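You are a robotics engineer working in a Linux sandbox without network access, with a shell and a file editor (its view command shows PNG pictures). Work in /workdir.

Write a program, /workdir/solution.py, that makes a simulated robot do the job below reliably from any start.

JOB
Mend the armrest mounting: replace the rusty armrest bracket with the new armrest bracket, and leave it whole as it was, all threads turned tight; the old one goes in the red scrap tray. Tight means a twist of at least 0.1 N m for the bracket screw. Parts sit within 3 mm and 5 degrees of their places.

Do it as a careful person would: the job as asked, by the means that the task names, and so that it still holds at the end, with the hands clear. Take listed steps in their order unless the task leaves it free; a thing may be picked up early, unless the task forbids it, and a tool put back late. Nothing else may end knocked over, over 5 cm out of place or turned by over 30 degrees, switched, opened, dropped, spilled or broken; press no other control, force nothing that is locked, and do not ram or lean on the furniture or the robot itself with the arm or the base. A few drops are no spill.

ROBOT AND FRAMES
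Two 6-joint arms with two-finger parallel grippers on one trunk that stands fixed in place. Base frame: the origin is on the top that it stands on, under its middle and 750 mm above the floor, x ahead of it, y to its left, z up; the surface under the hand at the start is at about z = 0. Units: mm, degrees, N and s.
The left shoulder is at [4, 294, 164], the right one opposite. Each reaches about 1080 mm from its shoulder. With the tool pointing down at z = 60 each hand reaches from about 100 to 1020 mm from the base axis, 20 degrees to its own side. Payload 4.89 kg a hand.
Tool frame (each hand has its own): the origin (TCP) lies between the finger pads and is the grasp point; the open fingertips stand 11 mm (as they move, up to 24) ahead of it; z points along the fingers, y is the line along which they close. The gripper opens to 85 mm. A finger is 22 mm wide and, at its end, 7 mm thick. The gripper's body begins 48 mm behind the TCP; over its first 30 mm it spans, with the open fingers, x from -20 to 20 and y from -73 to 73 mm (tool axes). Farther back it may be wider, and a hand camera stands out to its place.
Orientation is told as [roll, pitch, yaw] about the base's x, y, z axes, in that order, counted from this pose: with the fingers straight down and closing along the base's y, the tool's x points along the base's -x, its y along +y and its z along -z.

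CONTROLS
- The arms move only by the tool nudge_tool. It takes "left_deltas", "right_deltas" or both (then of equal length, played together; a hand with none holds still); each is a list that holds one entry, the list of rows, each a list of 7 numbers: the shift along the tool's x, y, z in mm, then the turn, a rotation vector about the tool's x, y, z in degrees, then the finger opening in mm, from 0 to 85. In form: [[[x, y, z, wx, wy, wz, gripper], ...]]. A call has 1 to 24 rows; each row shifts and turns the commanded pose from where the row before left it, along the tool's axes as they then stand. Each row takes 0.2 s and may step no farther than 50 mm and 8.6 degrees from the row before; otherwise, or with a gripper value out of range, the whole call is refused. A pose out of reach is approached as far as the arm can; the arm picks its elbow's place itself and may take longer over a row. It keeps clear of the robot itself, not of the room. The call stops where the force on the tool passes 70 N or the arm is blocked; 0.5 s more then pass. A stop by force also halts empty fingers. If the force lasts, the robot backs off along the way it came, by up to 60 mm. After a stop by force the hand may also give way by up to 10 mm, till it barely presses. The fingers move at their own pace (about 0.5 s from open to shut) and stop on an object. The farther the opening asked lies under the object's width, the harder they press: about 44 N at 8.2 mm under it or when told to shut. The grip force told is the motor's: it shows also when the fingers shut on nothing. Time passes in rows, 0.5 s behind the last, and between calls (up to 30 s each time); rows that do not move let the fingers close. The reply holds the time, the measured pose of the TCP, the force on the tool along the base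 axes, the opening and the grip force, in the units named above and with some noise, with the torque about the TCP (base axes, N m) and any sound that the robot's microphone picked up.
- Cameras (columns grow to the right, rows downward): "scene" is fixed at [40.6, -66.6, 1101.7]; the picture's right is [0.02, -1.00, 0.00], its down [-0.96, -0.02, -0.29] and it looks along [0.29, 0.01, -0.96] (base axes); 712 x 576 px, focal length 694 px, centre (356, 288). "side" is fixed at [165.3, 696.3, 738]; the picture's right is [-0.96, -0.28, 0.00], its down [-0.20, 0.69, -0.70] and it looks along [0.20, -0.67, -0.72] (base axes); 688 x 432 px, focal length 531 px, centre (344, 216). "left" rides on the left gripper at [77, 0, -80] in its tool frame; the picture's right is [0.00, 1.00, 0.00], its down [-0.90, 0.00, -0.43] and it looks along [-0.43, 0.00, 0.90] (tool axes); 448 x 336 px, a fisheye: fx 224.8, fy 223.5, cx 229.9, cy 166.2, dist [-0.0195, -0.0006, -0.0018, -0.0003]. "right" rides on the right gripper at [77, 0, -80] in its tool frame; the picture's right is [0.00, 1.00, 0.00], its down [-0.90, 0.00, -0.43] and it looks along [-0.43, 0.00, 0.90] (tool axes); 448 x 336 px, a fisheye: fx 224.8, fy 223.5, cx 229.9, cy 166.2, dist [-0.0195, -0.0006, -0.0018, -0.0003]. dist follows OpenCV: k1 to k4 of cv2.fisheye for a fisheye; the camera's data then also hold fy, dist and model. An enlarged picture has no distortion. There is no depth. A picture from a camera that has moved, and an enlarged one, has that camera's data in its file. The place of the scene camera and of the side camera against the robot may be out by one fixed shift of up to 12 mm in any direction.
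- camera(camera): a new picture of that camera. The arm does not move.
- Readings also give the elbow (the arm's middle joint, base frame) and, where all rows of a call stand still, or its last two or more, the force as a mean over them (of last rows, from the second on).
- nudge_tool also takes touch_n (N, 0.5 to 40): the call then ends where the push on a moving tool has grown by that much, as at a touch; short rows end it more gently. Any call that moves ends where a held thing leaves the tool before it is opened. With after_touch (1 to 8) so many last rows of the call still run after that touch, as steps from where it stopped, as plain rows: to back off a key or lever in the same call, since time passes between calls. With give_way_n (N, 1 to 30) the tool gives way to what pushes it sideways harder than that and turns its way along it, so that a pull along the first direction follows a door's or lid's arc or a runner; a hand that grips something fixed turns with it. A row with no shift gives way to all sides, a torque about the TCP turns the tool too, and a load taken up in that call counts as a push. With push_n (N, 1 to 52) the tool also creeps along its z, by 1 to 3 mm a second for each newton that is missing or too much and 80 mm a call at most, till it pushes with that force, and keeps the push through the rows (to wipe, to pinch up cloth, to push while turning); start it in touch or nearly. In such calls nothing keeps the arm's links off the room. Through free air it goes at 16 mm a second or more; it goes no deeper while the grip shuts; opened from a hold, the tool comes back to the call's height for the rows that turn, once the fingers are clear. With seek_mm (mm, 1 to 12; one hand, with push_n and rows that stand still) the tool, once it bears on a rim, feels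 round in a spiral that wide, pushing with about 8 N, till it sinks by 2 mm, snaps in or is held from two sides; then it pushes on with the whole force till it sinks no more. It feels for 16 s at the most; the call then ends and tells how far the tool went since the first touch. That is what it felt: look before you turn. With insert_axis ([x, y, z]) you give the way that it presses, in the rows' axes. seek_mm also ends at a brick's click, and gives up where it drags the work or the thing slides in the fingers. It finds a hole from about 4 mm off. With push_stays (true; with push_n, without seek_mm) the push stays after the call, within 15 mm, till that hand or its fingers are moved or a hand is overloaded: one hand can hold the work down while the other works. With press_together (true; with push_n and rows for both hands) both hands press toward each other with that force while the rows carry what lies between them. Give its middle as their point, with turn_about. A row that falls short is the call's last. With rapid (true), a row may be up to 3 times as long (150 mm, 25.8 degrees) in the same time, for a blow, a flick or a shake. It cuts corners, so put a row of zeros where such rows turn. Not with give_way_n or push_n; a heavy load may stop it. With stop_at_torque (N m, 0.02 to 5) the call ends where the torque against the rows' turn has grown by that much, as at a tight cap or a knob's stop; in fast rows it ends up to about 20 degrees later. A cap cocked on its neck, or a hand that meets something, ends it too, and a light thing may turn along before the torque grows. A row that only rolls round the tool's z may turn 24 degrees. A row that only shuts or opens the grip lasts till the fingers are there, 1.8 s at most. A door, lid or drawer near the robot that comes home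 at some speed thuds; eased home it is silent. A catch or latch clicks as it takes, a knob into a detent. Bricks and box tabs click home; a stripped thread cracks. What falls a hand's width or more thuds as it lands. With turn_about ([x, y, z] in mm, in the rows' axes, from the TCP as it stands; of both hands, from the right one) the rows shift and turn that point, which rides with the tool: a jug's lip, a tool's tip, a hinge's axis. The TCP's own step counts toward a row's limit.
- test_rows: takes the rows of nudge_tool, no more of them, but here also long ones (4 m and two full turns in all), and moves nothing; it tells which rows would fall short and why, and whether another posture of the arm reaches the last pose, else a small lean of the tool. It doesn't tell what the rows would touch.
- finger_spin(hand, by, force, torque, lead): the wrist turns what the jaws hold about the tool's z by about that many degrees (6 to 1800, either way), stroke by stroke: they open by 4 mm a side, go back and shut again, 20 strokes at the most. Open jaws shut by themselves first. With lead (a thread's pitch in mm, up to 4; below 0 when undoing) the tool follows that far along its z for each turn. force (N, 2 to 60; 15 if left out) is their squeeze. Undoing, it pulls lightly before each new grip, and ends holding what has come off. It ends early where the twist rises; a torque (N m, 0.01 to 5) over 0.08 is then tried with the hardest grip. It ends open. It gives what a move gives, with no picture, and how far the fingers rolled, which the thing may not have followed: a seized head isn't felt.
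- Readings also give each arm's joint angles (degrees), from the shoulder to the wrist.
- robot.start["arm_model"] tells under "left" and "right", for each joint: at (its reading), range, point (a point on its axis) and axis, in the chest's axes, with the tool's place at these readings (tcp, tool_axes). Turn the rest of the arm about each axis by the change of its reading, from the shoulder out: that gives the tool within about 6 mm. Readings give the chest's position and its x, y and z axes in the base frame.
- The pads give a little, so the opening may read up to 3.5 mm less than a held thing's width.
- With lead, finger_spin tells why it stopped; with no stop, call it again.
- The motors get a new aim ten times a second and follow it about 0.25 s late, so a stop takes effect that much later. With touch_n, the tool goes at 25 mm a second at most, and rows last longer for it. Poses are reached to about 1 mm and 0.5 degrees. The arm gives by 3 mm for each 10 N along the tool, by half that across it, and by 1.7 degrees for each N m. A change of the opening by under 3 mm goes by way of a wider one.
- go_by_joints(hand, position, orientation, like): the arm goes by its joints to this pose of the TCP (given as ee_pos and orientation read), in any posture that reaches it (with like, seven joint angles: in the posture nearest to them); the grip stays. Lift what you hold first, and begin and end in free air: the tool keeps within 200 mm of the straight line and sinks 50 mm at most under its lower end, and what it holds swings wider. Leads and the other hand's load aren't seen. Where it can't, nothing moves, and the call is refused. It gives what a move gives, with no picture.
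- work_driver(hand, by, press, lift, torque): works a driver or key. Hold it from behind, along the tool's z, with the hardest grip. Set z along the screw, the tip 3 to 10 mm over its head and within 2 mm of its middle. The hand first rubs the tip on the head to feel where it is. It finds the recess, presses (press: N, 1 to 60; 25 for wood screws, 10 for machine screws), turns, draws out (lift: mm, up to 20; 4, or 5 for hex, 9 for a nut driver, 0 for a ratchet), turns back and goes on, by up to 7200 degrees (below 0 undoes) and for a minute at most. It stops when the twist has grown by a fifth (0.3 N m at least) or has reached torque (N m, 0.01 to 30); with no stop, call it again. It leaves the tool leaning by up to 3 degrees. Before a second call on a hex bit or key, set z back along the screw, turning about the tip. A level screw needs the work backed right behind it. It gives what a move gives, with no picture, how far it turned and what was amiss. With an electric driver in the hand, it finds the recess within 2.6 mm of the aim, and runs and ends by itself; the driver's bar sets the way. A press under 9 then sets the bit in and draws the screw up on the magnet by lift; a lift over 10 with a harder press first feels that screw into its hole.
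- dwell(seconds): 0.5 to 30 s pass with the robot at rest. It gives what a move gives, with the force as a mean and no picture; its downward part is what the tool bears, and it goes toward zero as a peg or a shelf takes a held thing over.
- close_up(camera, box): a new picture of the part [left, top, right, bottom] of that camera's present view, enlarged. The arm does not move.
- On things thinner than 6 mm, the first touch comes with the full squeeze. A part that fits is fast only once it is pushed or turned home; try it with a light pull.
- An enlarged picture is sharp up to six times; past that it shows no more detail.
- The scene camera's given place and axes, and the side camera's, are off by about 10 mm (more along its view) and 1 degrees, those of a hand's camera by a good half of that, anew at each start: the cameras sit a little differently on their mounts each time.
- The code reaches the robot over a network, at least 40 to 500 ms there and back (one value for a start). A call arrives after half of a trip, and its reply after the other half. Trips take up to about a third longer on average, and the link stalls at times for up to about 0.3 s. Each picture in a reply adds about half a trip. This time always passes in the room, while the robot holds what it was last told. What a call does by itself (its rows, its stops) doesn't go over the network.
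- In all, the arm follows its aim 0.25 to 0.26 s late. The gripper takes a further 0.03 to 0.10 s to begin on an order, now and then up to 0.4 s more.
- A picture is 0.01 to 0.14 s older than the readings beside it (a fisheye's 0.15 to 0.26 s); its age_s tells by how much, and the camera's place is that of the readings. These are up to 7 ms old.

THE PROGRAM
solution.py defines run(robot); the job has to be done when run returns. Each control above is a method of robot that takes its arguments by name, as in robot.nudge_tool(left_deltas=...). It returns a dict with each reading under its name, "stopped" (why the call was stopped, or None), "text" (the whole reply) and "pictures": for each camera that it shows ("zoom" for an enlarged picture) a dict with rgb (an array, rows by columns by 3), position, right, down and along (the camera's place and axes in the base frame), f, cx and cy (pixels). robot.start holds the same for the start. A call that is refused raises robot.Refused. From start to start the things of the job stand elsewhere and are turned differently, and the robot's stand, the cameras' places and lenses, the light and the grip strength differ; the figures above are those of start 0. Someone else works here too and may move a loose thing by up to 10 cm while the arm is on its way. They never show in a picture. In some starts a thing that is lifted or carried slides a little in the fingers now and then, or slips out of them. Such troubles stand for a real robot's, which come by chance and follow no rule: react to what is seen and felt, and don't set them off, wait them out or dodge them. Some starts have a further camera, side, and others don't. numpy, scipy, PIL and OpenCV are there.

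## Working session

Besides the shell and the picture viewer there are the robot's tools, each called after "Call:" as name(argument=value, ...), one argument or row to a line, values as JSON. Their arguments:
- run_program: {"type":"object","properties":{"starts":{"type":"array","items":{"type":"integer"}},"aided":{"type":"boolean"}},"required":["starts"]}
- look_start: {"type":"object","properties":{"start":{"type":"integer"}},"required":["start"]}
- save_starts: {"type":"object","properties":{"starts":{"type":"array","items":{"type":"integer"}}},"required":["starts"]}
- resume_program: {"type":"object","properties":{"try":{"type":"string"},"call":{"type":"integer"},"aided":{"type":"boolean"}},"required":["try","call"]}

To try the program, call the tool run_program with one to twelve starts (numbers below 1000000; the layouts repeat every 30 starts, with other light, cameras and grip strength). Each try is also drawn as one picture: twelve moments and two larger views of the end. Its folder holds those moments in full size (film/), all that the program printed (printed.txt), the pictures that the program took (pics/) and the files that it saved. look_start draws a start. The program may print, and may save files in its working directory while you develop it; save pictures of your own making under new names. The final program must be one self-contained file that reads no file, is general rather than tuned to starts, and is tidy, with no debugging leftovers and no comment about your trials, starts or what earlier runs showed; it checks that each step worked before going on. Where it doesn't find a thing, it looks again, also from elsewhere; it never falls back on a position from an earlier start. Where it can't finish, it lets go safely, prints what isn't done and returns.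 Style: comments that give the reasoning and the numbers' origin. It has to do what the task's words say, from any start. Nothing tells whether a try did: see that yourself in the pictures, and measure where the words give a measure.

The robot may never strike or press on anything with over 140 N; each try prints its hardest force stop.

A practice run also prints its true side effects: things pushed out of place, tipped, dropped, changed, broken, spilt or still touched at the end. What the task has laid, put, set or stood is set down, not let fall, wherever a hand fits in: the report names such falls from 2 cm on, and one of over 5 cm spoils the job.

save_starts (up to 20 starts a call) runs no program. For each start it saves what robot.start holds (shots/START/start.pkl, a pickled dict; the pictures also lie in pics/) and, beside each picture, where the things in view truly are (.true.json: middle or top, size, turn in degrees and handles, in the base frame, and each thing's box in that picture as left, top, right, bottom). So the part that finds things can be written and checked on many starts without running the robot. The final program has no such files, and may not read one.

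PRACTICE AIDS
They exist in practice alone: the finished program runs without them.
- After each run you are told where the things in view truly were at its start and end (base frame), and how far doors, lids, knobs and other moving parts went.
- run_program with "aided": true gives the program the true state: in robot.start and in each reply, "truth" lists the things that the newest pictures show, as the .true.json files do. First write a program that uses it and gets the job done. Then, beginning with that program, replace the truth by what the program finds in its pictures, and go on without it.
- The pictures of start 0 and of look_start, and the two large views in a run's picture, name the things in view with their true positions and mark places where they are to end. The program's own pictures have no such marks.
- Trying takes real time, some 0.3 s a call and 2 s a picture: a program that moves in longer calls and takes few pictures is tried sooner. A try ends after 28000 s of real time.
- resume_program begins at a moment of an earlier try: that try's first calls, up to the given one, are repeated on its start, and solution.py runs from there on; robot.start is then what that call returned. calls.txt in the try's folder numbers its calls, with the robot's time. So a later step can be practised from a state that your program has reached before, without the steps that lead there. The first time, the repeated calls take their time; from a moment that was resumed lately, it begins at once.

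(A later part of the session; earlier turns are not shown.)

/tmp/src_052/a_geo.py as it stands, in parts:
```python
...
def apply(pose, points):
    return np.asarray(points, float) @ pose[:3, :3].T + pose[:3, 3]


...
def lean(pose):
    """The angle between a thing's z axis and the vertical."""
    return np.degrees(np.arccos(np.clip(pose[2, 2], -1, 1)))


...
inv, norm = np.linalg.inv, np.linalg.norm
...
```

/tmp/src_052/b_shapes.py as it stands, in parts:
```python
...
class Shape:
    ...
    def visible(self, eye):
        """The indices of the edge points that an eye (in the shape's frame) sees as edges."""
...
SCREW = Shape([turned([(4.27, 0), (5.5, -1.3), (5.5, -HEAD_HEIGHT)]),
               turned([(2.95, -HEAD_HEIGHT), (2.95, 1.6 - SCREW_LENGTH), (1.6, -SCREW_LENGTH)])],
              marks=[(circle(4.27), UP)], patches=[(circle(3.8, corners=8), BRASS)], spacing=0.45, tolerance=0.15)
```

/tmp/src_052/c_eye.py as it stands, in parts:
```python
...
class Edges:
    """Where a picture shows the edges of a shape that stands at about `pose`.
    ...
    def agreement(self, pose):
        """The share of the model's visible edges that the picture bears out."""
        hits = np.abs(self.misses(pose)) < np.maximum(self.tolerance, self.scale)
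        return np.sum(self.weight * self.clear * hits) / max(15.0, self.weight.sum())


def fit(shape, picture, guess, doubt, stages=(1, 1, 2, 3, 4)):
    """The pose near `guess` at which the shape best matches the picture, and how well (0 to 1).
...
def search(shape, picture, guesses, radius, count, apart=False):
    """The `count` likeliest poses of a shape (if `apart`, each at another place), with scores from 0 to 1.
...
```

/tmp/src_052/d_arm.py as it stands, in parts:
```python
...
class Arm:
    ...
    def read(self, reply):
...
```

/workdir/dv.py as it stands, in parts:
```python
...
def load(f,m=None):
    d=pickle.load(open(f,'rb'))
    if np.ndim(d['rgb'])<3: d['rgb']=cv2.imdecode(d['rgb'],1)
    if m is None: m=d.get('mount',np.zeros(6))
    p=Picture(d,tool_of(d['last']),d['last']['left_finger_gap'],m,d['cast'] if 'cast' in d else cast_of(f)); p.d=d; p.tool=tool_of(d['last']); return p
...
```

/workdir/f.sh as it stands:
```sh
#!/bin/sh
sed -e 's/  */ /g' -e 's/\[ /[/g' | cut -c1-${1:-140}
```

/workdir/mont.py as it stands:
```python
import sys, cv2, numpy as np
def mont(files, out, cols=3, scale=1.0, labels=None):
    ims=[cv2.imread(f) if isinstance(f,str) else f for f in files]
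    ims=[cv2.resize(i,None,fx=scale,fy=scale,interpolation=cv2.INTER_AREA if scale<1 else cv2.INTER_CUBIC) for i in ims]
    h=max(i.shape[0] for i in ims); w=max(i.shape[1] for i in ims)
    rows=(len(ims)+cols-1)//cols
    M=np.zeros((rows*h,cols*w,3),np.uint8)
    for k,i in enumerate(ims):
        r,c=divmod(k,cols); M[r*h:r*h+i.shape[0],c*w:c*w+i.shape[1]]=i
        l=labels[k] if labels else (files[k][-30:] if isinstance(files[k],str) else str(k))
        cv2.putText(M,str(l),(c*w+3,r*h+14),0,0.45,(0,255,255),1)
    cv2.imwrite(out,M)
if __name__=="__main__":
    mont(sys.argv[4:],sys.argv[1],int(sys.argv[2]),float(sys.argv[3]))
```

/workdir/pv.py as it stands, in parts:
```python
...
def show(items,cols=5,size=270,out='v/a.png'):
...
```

```bash
cd /workdir; cat pv.py | head -30; python3 -c "
import pv; pv.show(['056_222:59','60r','61r','61','66r','80r'],3,420)"; python3 - <<'E'
import pickle,numpy as np
np.set_printoptions(precision=1,suppress=True,linewidth=200)
M=pickle.load(open('/workdir/runs/056_start222/moves.pkl','rb'))
for m in M:
    if 380<m[8]<394: print(m[8],'goal',m[3][:3,3],'got',m[4][:3,3],m[5],m[6],m[7],m[9])
for n in (59,60,61,64,66,80):
    d=pickle.load(open('/workdir/runs/056_start222/p%03d.pkl'%n,'rb'))
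    print(n,[(t['name'][:9],t['centre'],t.get('tilt')) for t in d['truth'] if t['name'] in('bracket screw','typist seat','armrest bracket')])
E
```

```text
"""pv.py run:n run:n ... : draws logged fits (n with a trailing r: raw)"""
import sys
from dv import *
def show(items,cols=5,size=270,out='v/a.png'):
    ims=[]
    for item in items:
        if ':' in item: r,item=item.split(':'); a,b=r.split('_'); run=f'runs/{a}_start{b}'; LOG=pickle.load(open(run+'/log.pkl','rb'))
        raw=item.endswith('r'); n=int(item.rstrip('r'))
        p=load(f'{run}/p{n:03d}.pkl'); it=[]
        for l in LOG:
            if l['n']==n and not raw:
                for T,nm in l['screens']:
                    if nm: p.behind(globals()[nm[0]],T)
                it.append((globals()[l['shape']],l['pose'] if l['pose'] is not None else l['guesses'][0]))
        ims.append(draw(p,it,size/max(p.rgb.shape)))
    mont(ims,out,cols,1,items)
if __name__=='__main__': show(sys.argv[1:])
382.7 goal [471.9   6.5 140. ] got [473.2   7.1 140.2] 11 {} False [0.4, 0.2, -0.1]
384.0 goal [470.4   6.6 120. ] got [470.4   6.8 121.4] 3 {} False [-0.5, -0.2, -0.2]
386.4 goal [470.4   6.6 114. ] got [470.4   6.6 114. ] 2 {} False [0.5, -0.4, -0.8]
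387.4 goal [470.5   6.6 111. ] got [470.3   6.7 111.1] 2 {} False [-0.4, 0.3, -0.7]
389.2 goal [470.5   6.6 104. ] got [470.4   6.8 103.8] 6 {'touch_n': 3} False [-0.6, -0.6, 0.3]
390.4 goal [470.3   6.6  97. ] got [470.4   6.9 103.4] 6 {'touch_n': 3} True [-0.2, -0.4, 0.8]
391.3 goal [470.4   6.9 103.4] got [470.4   6.9 103.4] 1 {} False [-0.5, 0.0, 0.5]
392.9 goal [470.4   6.9 140.5] got [470.4   7.  141.1] 5 {} False [0.3, 0.5, -0.1]
59 [('armrest b', [406.0, 31.0, 79.0], 0), ('armrest b', [405.0, -330.0, 79.0], 0), ('bracket s', [464.0, 225.0, 12.0], 0), ('bracket s', [463.0, 190.0, 12.0], 0), ('bracket s', [475.0, 7.0, 114.0], 0), ('typist se', [405.0, -150.0, 43.0], 0)]
60 [('armrest b', [406.0, 31.0, 79.0], 0), ('armrest b', [405.0, -330.0, 79.0], 0), ('bracket s', [472.0, 7.0, 95.0], 0), ('typist se', [405.0, -150.0, 43.0], 0)]
61 [('armrest b', [406.0, 31.0, 79.0], 0), ('armrest b', [405.0, -330.0, 79.0], 0), ('bracket s', [474.0, 5.0, 77.0], 37), ('typist se', [405.0, -150.0, 43.0], 0)]
64 [('armrest b', [406.0, 31.0, 79.0], 0), ('armrest b', [405.0, -330.0, 79.0], 0), ('bracket s', [464.0, 225.0, 12.0], 0), ('bracket s', [433.0, 8.0, 115.0], 0), ('bracket s', [474.0, 5.0, 77.0], 37), ('typist se', [405.0, -150.0, 43.0], 0)]
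66 [('armrest b', [405.0, 31.0, 79.0], 0), ('armrest b', [405.0, -329.0, 79.0], 0), ('bracket s', [405.0, 6.0, 78.0], 0), ('typist se', [405.0, -149.0, 43.0], 0)]
80 [('armrest b', [406.0, 32.0, 79.0], 0), ('armrest b', [405.0, -329.0, 79.0], 0), ('bracket s', [339.0, 7.0, 71.0], 0), ('bracket s', [405.0, 6.0, 71.0], 0), ('bracket s', [474.0, 8.0, 76.0], 46), ('typist se', [405.0, -149.0, 43.0], 0)]
```

View /workdir/v/a.png

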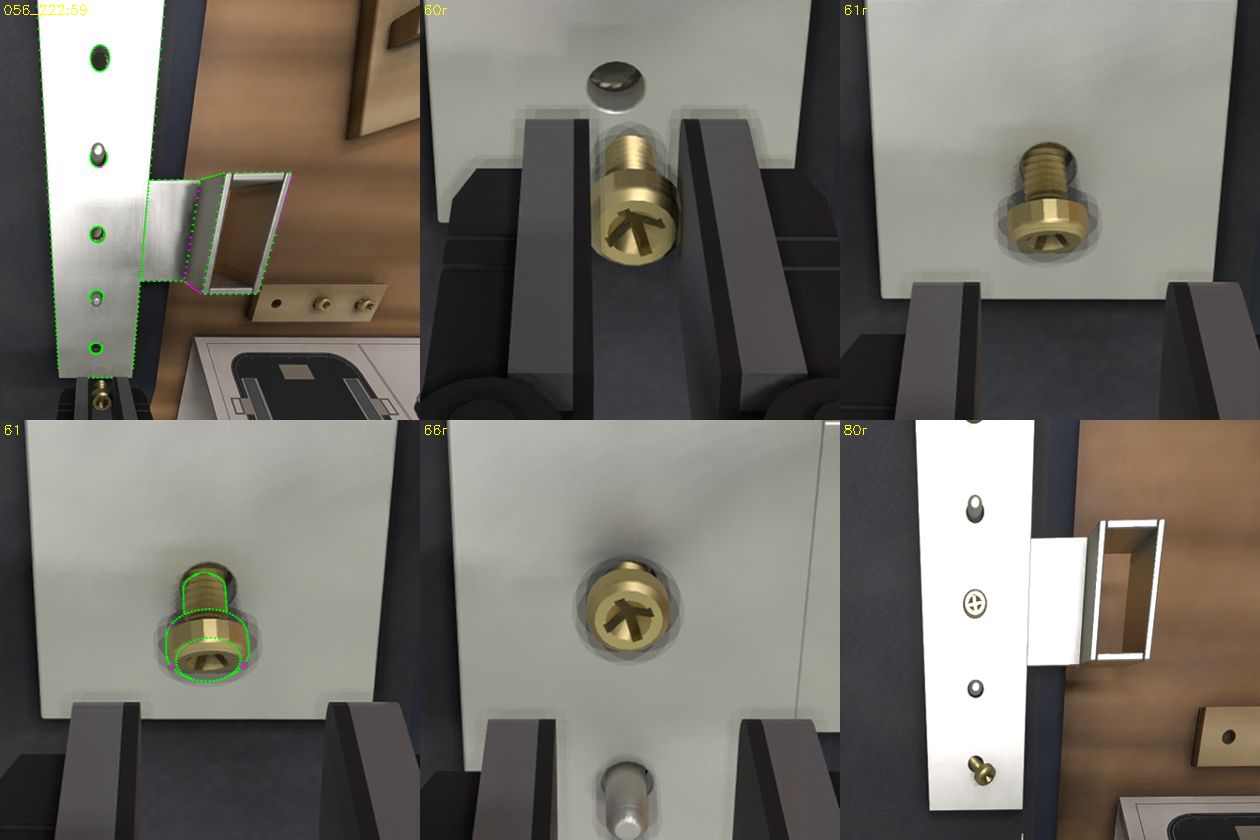

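```bash
cd /workdir; grep -h -A1 "release: off" runs/0[345]*/dev.txt | grep "SCREW" | grep -E " (8[3-7]|1[89]|20)\.[0-9]* *\]" | sed -e 's/.*SCREW \([A-Z]*\) \[.* \([0-9]*\)\.[0-9]* *\] .*\[\([0-9.]*\), \([0-9.]*\)\].*tilt \(.*\)/\1 \2 \4 \5/' | awk '{z=($2>50)?"mount":"block"; print z,$1,$4}' | sort | uniq -c | sort -k2,2 -k1,1rn | head -70 | column -c 200; grep -h -A1 "release: off" runs/0[345]*/dev.txt | grep "SCREW OK" | grep -E " (8[3-7])\.[0-9]* *\]" | sed -e 's/.*\[\([0-9.]*\), \([0-9.]*\)\].*tilt \(.*\)/\2/' | sort -n | uniq -c | column -c 200
```

```text
bash: column: command not found
bash: column: command not found
```

```bash
cd /workdir; grep -B9 -A9 trouble runs/056_start223/dev.txt | ./f.sh 170; echo ------; grep -B6 -A28 trouble runs/056_start214/dev.txt | ./f.sh 170; echo -----;  grep -B5 -A10 trouble runs/056_start226/dev.txt | ./f.sh 170
```

```text
 p022 COVER OK [395.4 -202.4 82.1] 0.1 [0.93, 0.93] [1.0] err [0.4 -0.4 -1.4] tilt 0/0
 touch t 83.4 [396.9, -205.6, 97.4] [0.5, -0.4, 0.0] F [-0.6, -0.2, 1.3] T [-0.04, -0.14, -0.03] gap 31.5 
 release: off [0.9 -0.7 0.2 -0.2 0. -0. ]
done: the cover taken off [t 86, call 64]
 p023 DRIVER OK [264.2 363.3 226. ] 9.0 [0.93, 0.93] [1.0] err [0.7 0.7 0.1] tilt None/2
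 grip t 100.6 [263.8, 362.9, 206.6] [-1.1, 1.3, 8.9] F [0.0, 0.0, 0.9] T [-0.01, -0.04, 0.0] gap 42.0 
 p024 DRIVER OK [422.7 40.2 448.4] 45.0 [0.95, 0.95] [1.0] err [0.9 -0.3 0.4] tilt None/0
 p026 RUSTY OK [355.5 -94.9 75. ] 0.1 [0.94, 0.94] [1.0, 1.0] err [0.5 0.1 0. ] tilt 0/0
 p027 DRIVER OK [286.5 -94. 311. ] 0.2 [0.96, 0.96] [1.0] err [1.1 0.4 0. ] tilt None/0
trouble: the bit met no screw [t 132, call 87]
 p028 RUSTY OK [355.7 -94.9 75. ] 0.1 [0.93, 0.93] [1.0, 1.0] err [0.7 0.1 0. ] tilt 0/0
 p029 DRIVER OK [289.7 -95.4 316.7] 0.3 [0.97, 0.97] [1.0] err [0.6 -0.3 0.7] tilt None/0
 touch t 148.2 [290.4, -95.6, 276.6] [0.1, 0.2, 0.2] F [0.1, 0.4, -2.3] T [0.07, 0.05, 0.02] gap 42.0 
 push t 153.0 [290.7, -95.6, 282.5] [0.0, 0.3, 0.1] F [-0.8, 0.9, 9.4] T [0.17, 0.25, -0.01] gap 42.0 
 push t 157.9 [290.5, -95.9, 282.5] [0.1, 0.3, 0.1] F [-0.6, 1.4, 7.9] T [0.31, 0.21, 0.02] gap 42.0 
done: screw 1 undone [t 161, call 101]
 p030 RUSTY OK [355.6 -95. 75. ] 0.1 [0.99, 0.99] [1.0, 1.0] err [0.6 0. 0. ] tilt 0/0
 p031 DRIVER OK [354. -93.8 310.2] 0.3 [0.95, 0.95] [1.0] err [0.6 0.1 0.2] tilt None/0
 touch t 171.3 [356.1, -95.4, 277.7] [0.0, 0.1, 0.2] F [0.0, 1.0, -2.7] T [0.03, 0.0, 0.02] gap 42.0 
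--
 p048 BLOCK OK [415.6 90.1 12. ] -89.9 [0.81, 0.81] [1.0] err [0.6 0.1 -0. ] tilt 0/0
 p049 SCREW OK [418. 56.3 37.8] -0.3 [0.61, 0.74] [1.0] err [3.9 0.2 -0.2] tilt 0/23
 touch t 335.0 [422.6, 55.7, 42.0] [0.2, 22.9, 0.0] F [0.6, 0.6, 0.5] T [0.01, -0.02, 0.0] gap 10.5 
 touch t 339.0 [423.5, 56.5, 42.0] [0.2, 22.8, 0.0] F [-0.1, -1.1, 0.9] T [0.01, -0.03, 0.0] gap 10.5 
 touch t 342.8 [422.3, 56.1, 42.0] [0.2, 22.9, 0.0] F [-0.2, -0.2, 0.7] T [-0.03, 0.02, 0.0] gap 10.5 
 touch t 346.5 [422.9, 56.9, 42.0] [0.2, 22.9, 0.0] F [-0.6, -0.8, 2.1] T [0.03, -0.02, 0.01] gap 10.5 
 touch t 350.1 [422.7, 55.0, 42.1] [0.2, 22.9, 0.0] F [1.3, 0.5, -0.3] T [0.01, -0.01, 0.01] gap 10.5 
 touch t 354.1 [425.1, 56.5, 42.8] [0.2, 22.6, -0.1] F [-0.7, -0.4, 0.7] T [-0.05, -0.09, 0.01] gap 10.5 
 touch t 358.2 [419.8, 56.3, 42.2] [0.2, 22.9, 0.0] F [0.3, -1.0, 0.8] T [-0.01, -0.01, -0.01] gap 10.5 
trouble: the screw stopped 5.8 mm short of its place [t 359, call 219]
 -- lay_out t 363.8 call 222
 touch t 372.2 [377.3, -290.4, 102.3] [0.2, 0.1, 0.2] F [-0.7, 0.8, 1.2] T [-0.01, -0.01, -0.03] gap 10.5 
 -- recover t 375.2 call 227
 p054 BRASS OK [377.3 -290.5 85.1] tilt 0 to -180 err [1.3 -0.5 -0.4] tilt 0
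 grip t 412.6 [377.7, -290.2, 102.2] [-0.3, 0.0, 0.2] F [0.2, -1.0, -0.1] T [0.03, 0.02, 0.0] gap 10.2 
 p055 BLOCK OK [415.7 90.3 12. ] -89.9 [0.81, 0.81] [1.0] err [0.7 0.3 -0. ] tilt 0/0
 touch t 432.6 [416.3, 56.8, 36.2] [0.0, 0.1, 0.0] F [-0.7, 0.1, 0.9] T [0.01, 0.0, 0.02] gap 10.2 
 release: off [0.1 0.6 -0.4 0.3 0.1 -0.2]
 p057 SCREW OK [415.5 57.3 19.4] 0.1 [0.47, 0.89] [1.0] err [0.7 0.2 0.9] tilt 0/1
------
 p036 SCREW OK [465.6 222.7 19.5] 0.0 [0.96, 0.96] [1.0] err [0.9 -0.2 0. ] tilt 0/2
done: screw 1 taken out [t 269, call 151]
 p037 RUSTY OK [405.2 4.4 75. ] -0.2 [0.91, 0.91] [1.0, 1.0] err [0.3 -0.6 -0. ] tilt 0/0
 p038 SCREW OK [405.5 4. 85.5] 0.0 [0.93, 0.93] [1.0] err [0.9 -0.9 0. ] tilt 0/3
 grip t 281.5 [404.7, 4.4, 104.1] [-0.2, -0.3, 0.1] F [0.0, 3.2, 0.3] T [0.06, 0.0, 0.02] gap 10.8 
 p039 BLOCK OK [465.5 189.3 12. ] -90.3 [0.94, 0.94] [1.0] err [0.5 -0.7 -0. ] tilt 0/0
trouble: the screw has slipped out [t 293, call 165]
 -- recover t 296.6 call 167
 p044 BRASS OK [495.7 200.2 0. ] tilt 180 to 90 err [0.7 -0.8 -0.5] tilt 180
 grip t 337.3 [485.5, 200.9, 29.4] [-0.1, -30.4, -0.1] F [0.5, -0.7, -0.1] T [0.0, 0.02, 0.01] gap 4.7 
 -- lay_out t 341.4 call 192
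 touch t 351.2 [423.2, -189.4, 94.1] [-0.4, 49.8, -0.2] F [-0.6, 0.6, 0.9] T [0.03, 0.02, -0.02] gap 4.7 
 -- recover t 354.3 call 197
 p049 BRASS OK [400.1 -190.9 76.4] tilt 75 to -0 err [0.4 -0.9 0.4] tilt 74
 grip t 393.9 [396.2, -191.8, 95.8] [0.2, 0.4, 0.0] F [0.1, 0.4, 0.5] T [-0.01, -0.01, -0.06] gap 10.8 
 -- stand_up t 398.2 call 223
 p050 RUSTY OK [405.3 3.8 75. ] -0.2 [0.88, 0.88] [1.0, 1.0] err [0.4 -0.2 -0. ] tilt 0/0
 p051 SCREW OK [340. 7.6 100.7] -89.8 [0.56, 0.82] [1.0] err [0.2 -0.5 -0.7] tilt 11/8
 touch t 417.1 [339.1, -7.8, 97.6] [-0.2, 63.0, -90.3] F [-0.7, 0.1, 1.0] T [-0.04, 0.03, 0.0] gap 10.8 
 release: off [-0.3 -0.3 0.1 -0.1 0. -0.1]
 p052 RUSTY OK [405.4 4.1 75. ] -0.3 [0.92, 0.92] [1.0, 1.0] err [0.5 -0.9 -0. ] tilt 0/0
 p053 SCREW OK [339.8 4.5 85.5] 0.0 [0.96, 0.96] [1.0] err [1.2 -0.5 0. ] tilt 0/3
 grip t 437.1 [340.1, 5.2, 103.9] [0.0, -0.2, 0.4] F [-0.1, 0.2, 0.5] T [-0.02, 0.02, -0.03] gap 10.7 
 p054 BLOCK OK [465.2 189.3 12. ] -90.2 [0.93, 0.93] [1.0] err [0.2 -0.7 0. ] tilt 0/0
 p055 SCREW OK [468. 188.3 39. ] -0.2 [0.51, 0.84] [1.0] err [1.6 -0.7 0.5] tilt 0/5
 touch t 455.3 [465.2, 190.0, 45.8] [0.6, 4.9, 0.4] F [-0.4, 0.4, 0.4] T [-0.01, 0.03, -0.02] gap 10.7 
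 touch t 461.5 [469.5, 189.7, 38.2] [0.6, 4.9, 0.4] F [0.5, -0.8, 0.4] T [0.03, -0.03, 0.0] gap 10.7 
 release: off [2.3 -0.4 0.4 0. 0. -0.1]
 p056 SCREW OK [465.8 189.1 19.5] 0.0 [0.97, 0.97] [1.0] err [1.1 -0.8 0. ] tilt 0/2
done: screw 2 taken out [t 465, call 260]
 p057 RUSTY OK [405.5 4.3 75. ] -0.2 [0.93, 0.93] [1.0, 1.0] err [0.6 -0.7 -0. ] tilt 0/0
 p058 SCREW OK [471.3 4.3 85.5] 0.0 [0.94, 0.94] [1.0] err [0.7 -0.7 0. ] tilt 0/3
 grip t 477.1 [471.7, 5.2, 103.8] [-0.2, 0.1, -0.1] F [0.9, -0.2, 0.4] T [-0.02, 0.02, 0.01] gap 11.0 
 p059 BLOCK OK [465.9 189.9 12. ] -90.3 [0.8, 0.8] [1.0] err [0.9 -0.1 -0. ] tilt 0/0
 p060 SCREW NONE [466.1 156.8 37.4] -0.1 [0.69, 0.79] [1.0] err [1.1 -0.2 -0.1] tilt 0/0
-----
 release: off [0.1 -0.3 0.5 -0. -0.3 -0.1]
 p051 TRAY OK [259.5 387.5 25. ] -8.6 [0.9, 0.9] [0.6] err [-0.5 -0.5 -0.5] tilt 0/0
 p052 RUSTY OK [261.4 411.3 13.2] 172.6 [0.86, 0.86] [1.0, 1.0] err [-0.7 -0.7 -0.1] tilt 9/9
done: the rusty bracket in the tray [t 340, call 229]
 p053 NEW OK [154.5 196.9 33.2] 4.2 [0.88, 0.88] [1.0, 1.0] err [-0.4 -0.1 -0.3] tilt 0/1
trouble: the hand has not got to where it was sent [t 352, call 249]
 p054 NEW OK [155. 196.4 33.2] 4.3 [0.89, 0.9] [1.0, 1.0] err [0.1 -0.7 0.3] tilt 0/0
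 grip t 375.8 [154.8, 257.9, 62.9] [-0.5, -19.7, -175.2] F [0.0, 0.1, 1.0] T [-0.06, -0.24, 0.02] gap 26.0 
 p055 BARE OK [355.1 4.1 75. ] -0.1 [0.91, 0.91] [1.0, 1.0] err [-0.1 -0.9 0. ] tilt 0/0
 p056 NEW OK [355.9 4.7 103.8] 0.6 [0.77, 0.96] [1.0, 1.0] err [0.2 -1.3 0.6] tilt 6/6
 touch t 391.0 [362.1, 66.1, 119.1] [-0.9, -25.2, -180.0] F [-0.9, -0.1, -4.4] T [0.13, -0.04, 0.04] gap 26.0 
 touch t 394.1 [363.3, 65.7, 120.7] [-0.7, -25.3, 179.9] F [0.0, 0.6, -1.5] T [0.03, -0.11, 0.03] gap 26.0 
 touch t 400.7 [360.3, 65.9, 110.7] [-1.1, -25.1, -179.7] F [2.2, -1.3, -5.3] T [0.2, -0.12, 0.18] gap 26.0 
 touch t 404.0 [360.5, 66.5, 111.3] [-0.6, -25.3, -180.0] F [0.2, -3.2, -5.9] T [0.15, -0.01, 0.02] gap 26.0 
 touch t 409.4 [362.0, 65.4, 104.9] [-0.5, -25.3, 179.8] F [-2.4, 1.3, -3.7] T [0.06, -0.18, -0.11] gap 26.0 
 release: off [0.3 -0.6 0.9 -0.2 0.2 -0.1]
```

```bash
cd /workdir; cat > t52.py <<'E'
import re,glob,collections
C=collections.Counter(); S=[]
for f in sorted(glob.glob('runs/0[345]*/dev.txt')):
    L=open(f).read().split('\n')
    for i,l in enumerate(L[:-1]):
        if 'release: off' in l and 'SCREW' in L[i+1]:
            m=re.search(r'p(\d+) SCREW (\w+) \[(.*?)\] \S+ \[(.*?), (.*?)\].*tilt (\d+)/(\d+)',L[i+1])
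            if not m: continue
            z=float(m.group(3).split()[2]); k='mount' if z>50 else 'block'; t,e=int(m.group(6)),int(m.group(7))
            C[k,m.group(2),'true %d'%(t//3*3),]+=1; S.append((k,t,e,float(m.group(5))))
            if t>4 or e>8 or m.group(2)=='NONE': print(f[5:-8],k,m.group(1),m.group(2),m.group(5),t,e)
print(sorted(C.items()))
import numpy as np
print(np.percentile([s[3] for s in S if s[1]<3],[0,5,25,50]))
E
python3 t52.py; python3 - <<'E'
import pickle,numpy as np
np.set_printoptions(precision=1,suppress=True,linewidth=200)
M=pickle.load(open('/workdir/runs/056_start223/moves.pkl','rb'))
for m in M:
    if 120<m[8]<149: print(m[8],'goal',m[3][:3,3],'got',m[4][:3,3],m[5],m[6],m[7],m[9])
E
```

```text
045_start1 block 084 OK 0.84 14 13
045_start4 block 045 OK 0.9 24 27
045_start6 block 084 OK 0.73 18 15
045_start7 block 041 OK 0.86 24 23
050_start5 block 078 OK 0.86 18 17
056_start222 mount 061 OK 0.66 37 15
056_start226 block 046 OK 0.87 16 15
[(('block', 'OK', 'true 0'), 116), (('block', 'OK', 'true 12'), 1), (('block', 'OK', 'true 15'), 1), (('block', 'OK', 'true 18'), 2), (('block', 'OK', 'true 24'), 2), (('mount', 'OK', 'true 0'), 44), (('mount', 'OK', 'true 36'), 1)]
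[0.76 0.79 0.86 0.9 ]
120.6 goal [ 480. -480.  400.] got [ 483.6 -480.6  399. ] 15 {} False [1.4, 0.0, 0.1]
124.0 goal [345.2 -94.7 304.1] got [345.  -94.4 305. ] 13 {} False [0.3, 0.7, -3.0]
126.4 goal [289.9 -94.7 291.1] got [286.6 -94.  291.2] 5 {} False [-0.2, -0.6, -3.0]
128.6 goal [289.7 -95.1 286.2] got [291.  -95.9 285.9] 2 {} False [0.0, 1.0, -3.7]
129.8 goal [290.1 -95.4 282.2] got [289.3 -96.2 281.1] 2 {} False [0.9, 0.1, -3.5]
132.3 goal [290.1 -95.7 273.2] got [290.2 -95.  276.3] 8 {'touch_n': 3} False [0.7, 0.5, -0.5]
134.3 goal [290.2 -95.  291.3] got [290.4 -95.  289.2] 6 {'touch_n': 25} False [-0.4, 0.6, -3.8]
135.7 goal [290.4 -95.  289.2] got [290.4 -95.1 289.2] 3 {} False [-0.4, -0.1, -3.3]
136.9 goal [290.4 -95.  304.2] got [290.4 -94.2 305.3] 2 {} False [-0.1, -0.2, -3.4]
138.8 goal [344.7 -95.  310.7] got [345.7 -94.3 310.7] 5 {} False [0.5, 0.3, -3.4]
141.1 goal [289.9 -95.1 297.7] got [290.  -95.4 296.7] 5 {} False [-0.7, -0.2, -4.2]
143.3 goal [290.1 -95.1 292.5] got [289.9 -95.3 291.8] 1 {} False [0.2, -0.2, -3.4]
144.5 goal [290.5 -95.5 288.5] got [290.1 -95.4 288.4] 2 {} False [0.1, 0.2, -4.4]
148.2 goal [290.2 -95.2 273. ] got [290.4 -95.6 276.6] 16 {'touch_n': 3} True [0.1, 0.4, -2.3]
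```

```bash
cd /workdir; grep -h " in: " runs/0[45]*/dev.txt | sed -e 's/.* \([0-9.]*\/[-0-9]*\) \([0-9.]*\/[-0-9]*\) T \[.*, \(.*\)\] \(.*\)/\3 \4 \1 \2/' | sort -n | awk '{printf "%s | ", $0} END {print ""}' | cut -c1-3000; grep -c "MISS" runs/0[45]*/dev.txt | grep -v ":0"
```

```text
0.01 True 277.3/18 277.0/16 | 0.03 True 277.3/12 275.7/6 | 0.04 False 261.9/-4 260.7/-4 | 0.14 True 278.4/5 277.2/4 | 0.18 True 275.3/7 274.4/5 | 0.18 True 279.5/4 278.2/3 | 0.19 True 279.0/11 278.2/5 | 0.2 True 276.3/7 274.7/7 | 0.2 True 278.7/4 277.6/5 | 0.21 True 276.2/4 275.9/8 | 0.21 True 276.2/5 276.2/2 | 0.21 True 277.9/12 276.3/6 | 0.22 True 277.1/4 276.0/5 | 0.26 True 276.8/7 275.6/8 | 0.27 True 278.1/4 276.6/3 | 0.28 True 278.0/3 277.9/7 | 0.28 True 278.1/6 277.3/9 | 0.31 True 274.7/6 274.6/9 | 0.31 True 278.6/5 278.2/5 | 0.32 True 277.6/5 277.3/5 | 0.34 True 277.9/7 277.7/4 | 0.38 True 275.6/6 273.9/7 | 0.38 True 278.7/5 277.4/7 | 0.4 True 274.8/5 274.6/7 | 0.41 True 278.3/3 277.2/5 | 0.42 True 276.5/8 275.1/7 | 0.43 True 278.8/6 277.5/5 | 0.44 True 276.8/0 276.2/6 | 0.44 True 278.6/4 278.2/7 | 0.46 True 277.2/4 276.5/7 | 0.48 True 280.6/5 280.3/6 | 0.5 True 278.1/0 276.4/11 | 0.5 True 280.0/20 278.5/8 | 
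```

```bash
cd /workdir; cat > t53.py <<'E'
import re,glob,collections,pickle,numpy as np
n=0; rows=[]
for f in sorted(glob.glob('runs/0[45]*/dev.txt')):
    L=open(f).read().split('\n')
    for i,l in enumerate(L[1:-1],1):
        m=re.search(r'p(\d+) SCREW (\w+) \[(.*?)\] \S+ \[(.*?), (.*?)\].*err \[(.*?)\] tilt (\d+)/(\d+)',l)
        if not m: continue
        z=float(m.group(3).split()[2])
        if not (30<z<50 or 95<z<115): continue
        n+=1
        if m.group(2)=='OK' and (int(m.group(7))>4 or int(m.group(8))>7) or (m.group(2)=='NONE' and (int(m.group(7))>4 or float(m.group(4))<.56)): print(f[5:-8],m.group(1),m.group(2),m.group(4),m.group(5),m.group(6),m.group(7),m.group(8))
print(n)
E
python3 t53.py | ./f.sh; python3 -c "
import pv; pv.show(['056_223:49','49r','48r'],3,400)"
```

```text
040_start30 069 OK 0.55 0.91 0.3 1.4 0.4 6 6
040_start32 064 OK 0.55 0.87 1.1 -1.6 0.3 5 6
040_start35 038 OK 0.54 0.75 0.9 -0.5 -0.4 1 9
040_start35 072 OK 0.6 0.9 -0.2 -0.6 0.8 7 7
040_start36 037 OK 0.62 0.81 -0.2 0.3 20. 0 19
040_start36 039 OK 0.2 0.62 -2.8 0.8 23.9 0 76
040_start36 041 OK 0.62 0.83 -0.4 -0. 18.8 0 19
040_start36 045 OK 0.61 0.83 0.3 0.4 19. 0 20
040_start36 046 NONE 0.37 0.6 0.3 0.4 19. 0 0
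040_start36 053 OK 0.62 0.86 -0.7 1. 21.2 0 20
044_start130 076 OK 0.53 0.72 4.6 -5.9 -3.7 55 28
045_start1 050 NONE 0.67 0.79 -0.4 -1.4 -0.5 11 12
045_start1 079 NONE 0.69 0.78 -0.2 -0. -0.5 11 12
045_start2 051 OK 0.53 0.79 1.1 0.1 -1.6 9 6
045_start2 070 OK 0.64 0.78 2.3 0.9 -1.2 15 12
045_start2 089 OK 0.53 0.79 0.3 0.1 -0.5 9 7
045_start4 044 OK 0.53 0.82 0.5 -0.9 -0.4 1 18
045_start4 074 OK 0.56 0.77 -0.4 -0.5 -0.8 13 11
045_start6 045 OK 0.41 0.81 -1.6 0.4 0.1 11 9
045_start6 079 OK 0.53 0.75 -1.2 -0.6 0.3 12 10
045_start6 083 OK 0.71 0.78 -0.4 -0.1 0.3 6 6
045_start7 040 OK 0.59 0.73 2.8 0.2 0.2 1 22
045_start7 055 OK 0.59 0.77 0.2 0.9 -1.5 11 8
045_start7 074 OK 0.65 0.76 0.4 1.4 -0.9 12 10
045_start9 046 NONE 0.69 0.8 0.1 0.2 -0.2 11 12
045_start9 065 OK 0.6 0.77 -0.3 1.6 -0.9 11 8
049_start8 136 OK 0.45 0.8 0.2 -1.2 -0.5 13 11
050_start11 050 OK 0.62 0.84 -0.2 0.3 0.6 13 11
050_start13 071 OK 0.56 0.8 -0.8 -0.4 -0.2 12 9
050_start13 095 OK 0.36 0.69 -0.8 -1. 0.2 18 19
050_start16 047 OK 0.47 0.77 0. -0.4 0.3 11 9
050_start16 071 OK 0.59 0.81 -0.5 0.1 0.1 11 6
050_start19 048 OK 0.5 0.84 -2. 0.3 0.5 14 9
050_start19 072 OK 0.53 0.83 -0.9 0.2 0.6 12 10
050_start19 091 OK 0.52 0.83 -1.3 0.2 0.7 15 12
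050_start19 107 OK 0.47 0.79 -1.2 0.5 0.3 13 11
050_start22 046 OK 0.58 0.85 1.1 -0.5 -0.8 13 11
050_start22 065 OK 0.46 0.77 0.9 -0.6 -0.2 17 14
050_start22 084 OK 0.66 0.86 0.8 -0.1 -1.4 12 9
050_start25 047 OK 0.68 0.81 -0.2 0.5 0.3 13 8
050_start26 056 OK 0.52 0.77 0.7 1.6 -1.3 12 4
050_start26 067 OK 0.42 0.87 1.2 -0.5 1.1 32 30
050_start26 110 OK 0.61 0.77 0.6 0.3 -0.8 11 9
050_start28 048 OK 0.45 0.86 -0.3 -0.7 -1. 10 6
050_start28 072 OK 0.53 0.81 0.3 -0.4 1. 15 10
050_start3 048 OK 0.69 0.85 -0.4 -0.6 -0.5 10 8
050_start5 049 OK 0.55 0.87 0.1 -0.1 -0.3 9 7
051_start1 045 OK 0.53 0.88 1.3 0.5 -0.5 11 9
051_start1 059 OK 0.54 0.78 1. 0.3 -0.6 11 9
051_start1 078 OK 0.55 0.81 0.8 0.3 -0.5 12 9
051_start17 056 OK 0.52 0.8 1.4 -0.2 -0. 15 10
051_start17 076 OK 0.44 0.72 0.4 -0.3 -0.9 15 12
051_start26 063 OK 0.5 0.7 -0.2 -1.2 -1.3 16 25
051_start26 072 NONE 0.66 0.72 0.5 -0.5 -0.9 11 12
051_start26 091 OK 0.5 0.76 1.1 -1. -0.7 13 22
051_start26 093 NONE 0.7 0.76 1.6 -1. -1.3 12 22
051_start26 100 OK 0.56 0.72 -0.3 1.5 -2.2 16 12
051_start6 045 OK 0.62 0.8 -1.5 -0.2 1. 13 8
051_start6 069 OK 0.51 0.92 -1.1 -0.1 0.6 9 7
051_start8 050 OK 0.57 0.8 0.4 0.5 -0.9 9 7
051_start8 087 OK 0.41 0.75 -0.2 -0.4 -0.2 12 9
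056_start214 051 OK 0.56 0.82 0.2 -0.5 -0.7 11 8
056_start223 049 OK 0.61 0.74 3.9 0.2 -0.2 0 23
146
```

View /workdir/v/a.png

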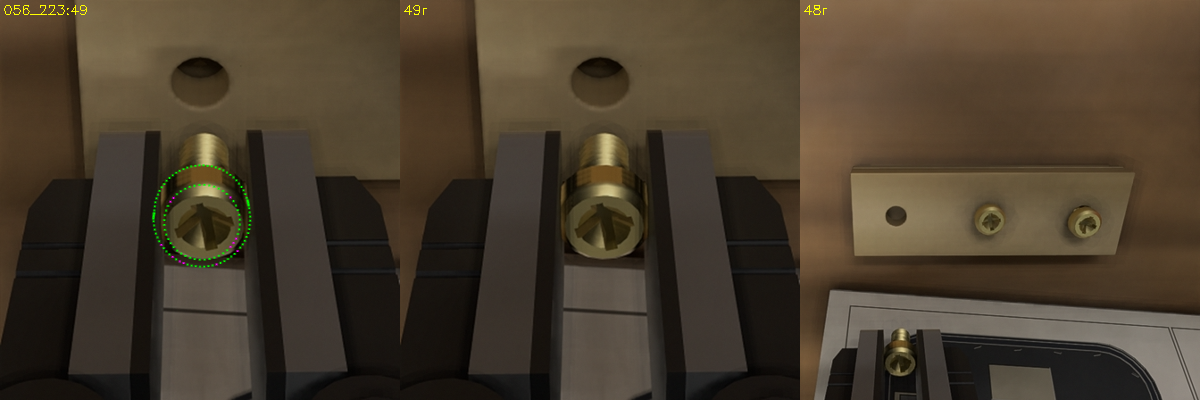

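```bash
cd /workdir; cat > t54.py <<'E'
from dv import *
from multiprocessing import Pool
def one(d):
    out=[]
    try: L=pickle.load(open(d+'/log.pkl','rb'))
    except Exception: return out
    for e in L:
        if e['shape']!='SCREW' or e['radius']!=6 or e['pose'] is None: continue
        p=load(d+'/p%03d.pkl'%e['n']); last=e['guesses'][0]
        T=[t for t in p.d['truth'] or [] if t['name']=='bracket screw' and norm(np.array(t['centre'])-last[:3,3])<16]
        if not T: continue
        near,sh=fit(SCREW,p,last,[1,1,0,1.5,1.5,0]); r=[d[5:],e['n'],T[0]['tilt']]
        for q in (last,near,e['pose']):
            E=Edges(p,SCREW,q,0.45/4); a=E.agreement(q)
            r.append((lean(q),a,E.weight.sum(),norm((apply(q,[0,0,-7.5])-T[0]['centre'])[:2]),np.sum(SCREW.owner[SCREW.visible(apply(inv(q),p.eye))]==1)))
        out.append(r)
    return out
if __name__=='__main__':
    R=sum(Pool(2).map(one,sorted(glob.glob('runs/0[45]*'))),[]); pickle.dump(R,open('t54.pkl','wb'))
    for r in R:
        if abs(r[5][0]-r[3][0])>7: print(r[0],r[1],'true',r[2],'|'.join('%2.0f° %.2f w%3.0f n%3.0f e%.1f s%d'%(a,b,c,b*c,e,s) for a,b,c,e,s in r[4:]))
E
timeout 550 python3 t54.py
```

```text
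040_start35 38 true 1  3° 0.58 w297 n173 e0.6 s34| 9° 0.75 w307 n231 e1.0 s52
044_start130 76 true 55 17° 0.48 w301 n146 e6.0 s38|28° 0.78 w257 n201 e7.4 s0
045_start4 44 true 1  1° 0.55 w296 n162 e0.9 s33|18° 0.80 w303 n244 e1.0 s54
045_start7 40 true 1  1° 0.61 w299 n182 e0.7 s36|22° 0.72 w251 n180 e2.8 s0
050_start26 56 true 12 10° 0.53 w294 n156 e1.6 s31| 4° 0.76 w267 n204 e1.7 s19
050_start26 67 true 32 11° 0.43 w295 n126 e1.0 s32|30° 0.88 w257 n225 e1.3 s0
051_start26 63 true 16 14° 0.51 w300 n154 e0.4 s37|25° 0.72 w309 n223 e1.2 s52
051_start26 91 true 13 11° 0.50 w296 n147 e0.2 s33|22° 0.76 w301 n230 e1.5 s52
056_start223 49 true 0  1° 0.60 w301 n182 e1.4 s38|23° 0.72 w267 n192 e3.9 s0
```

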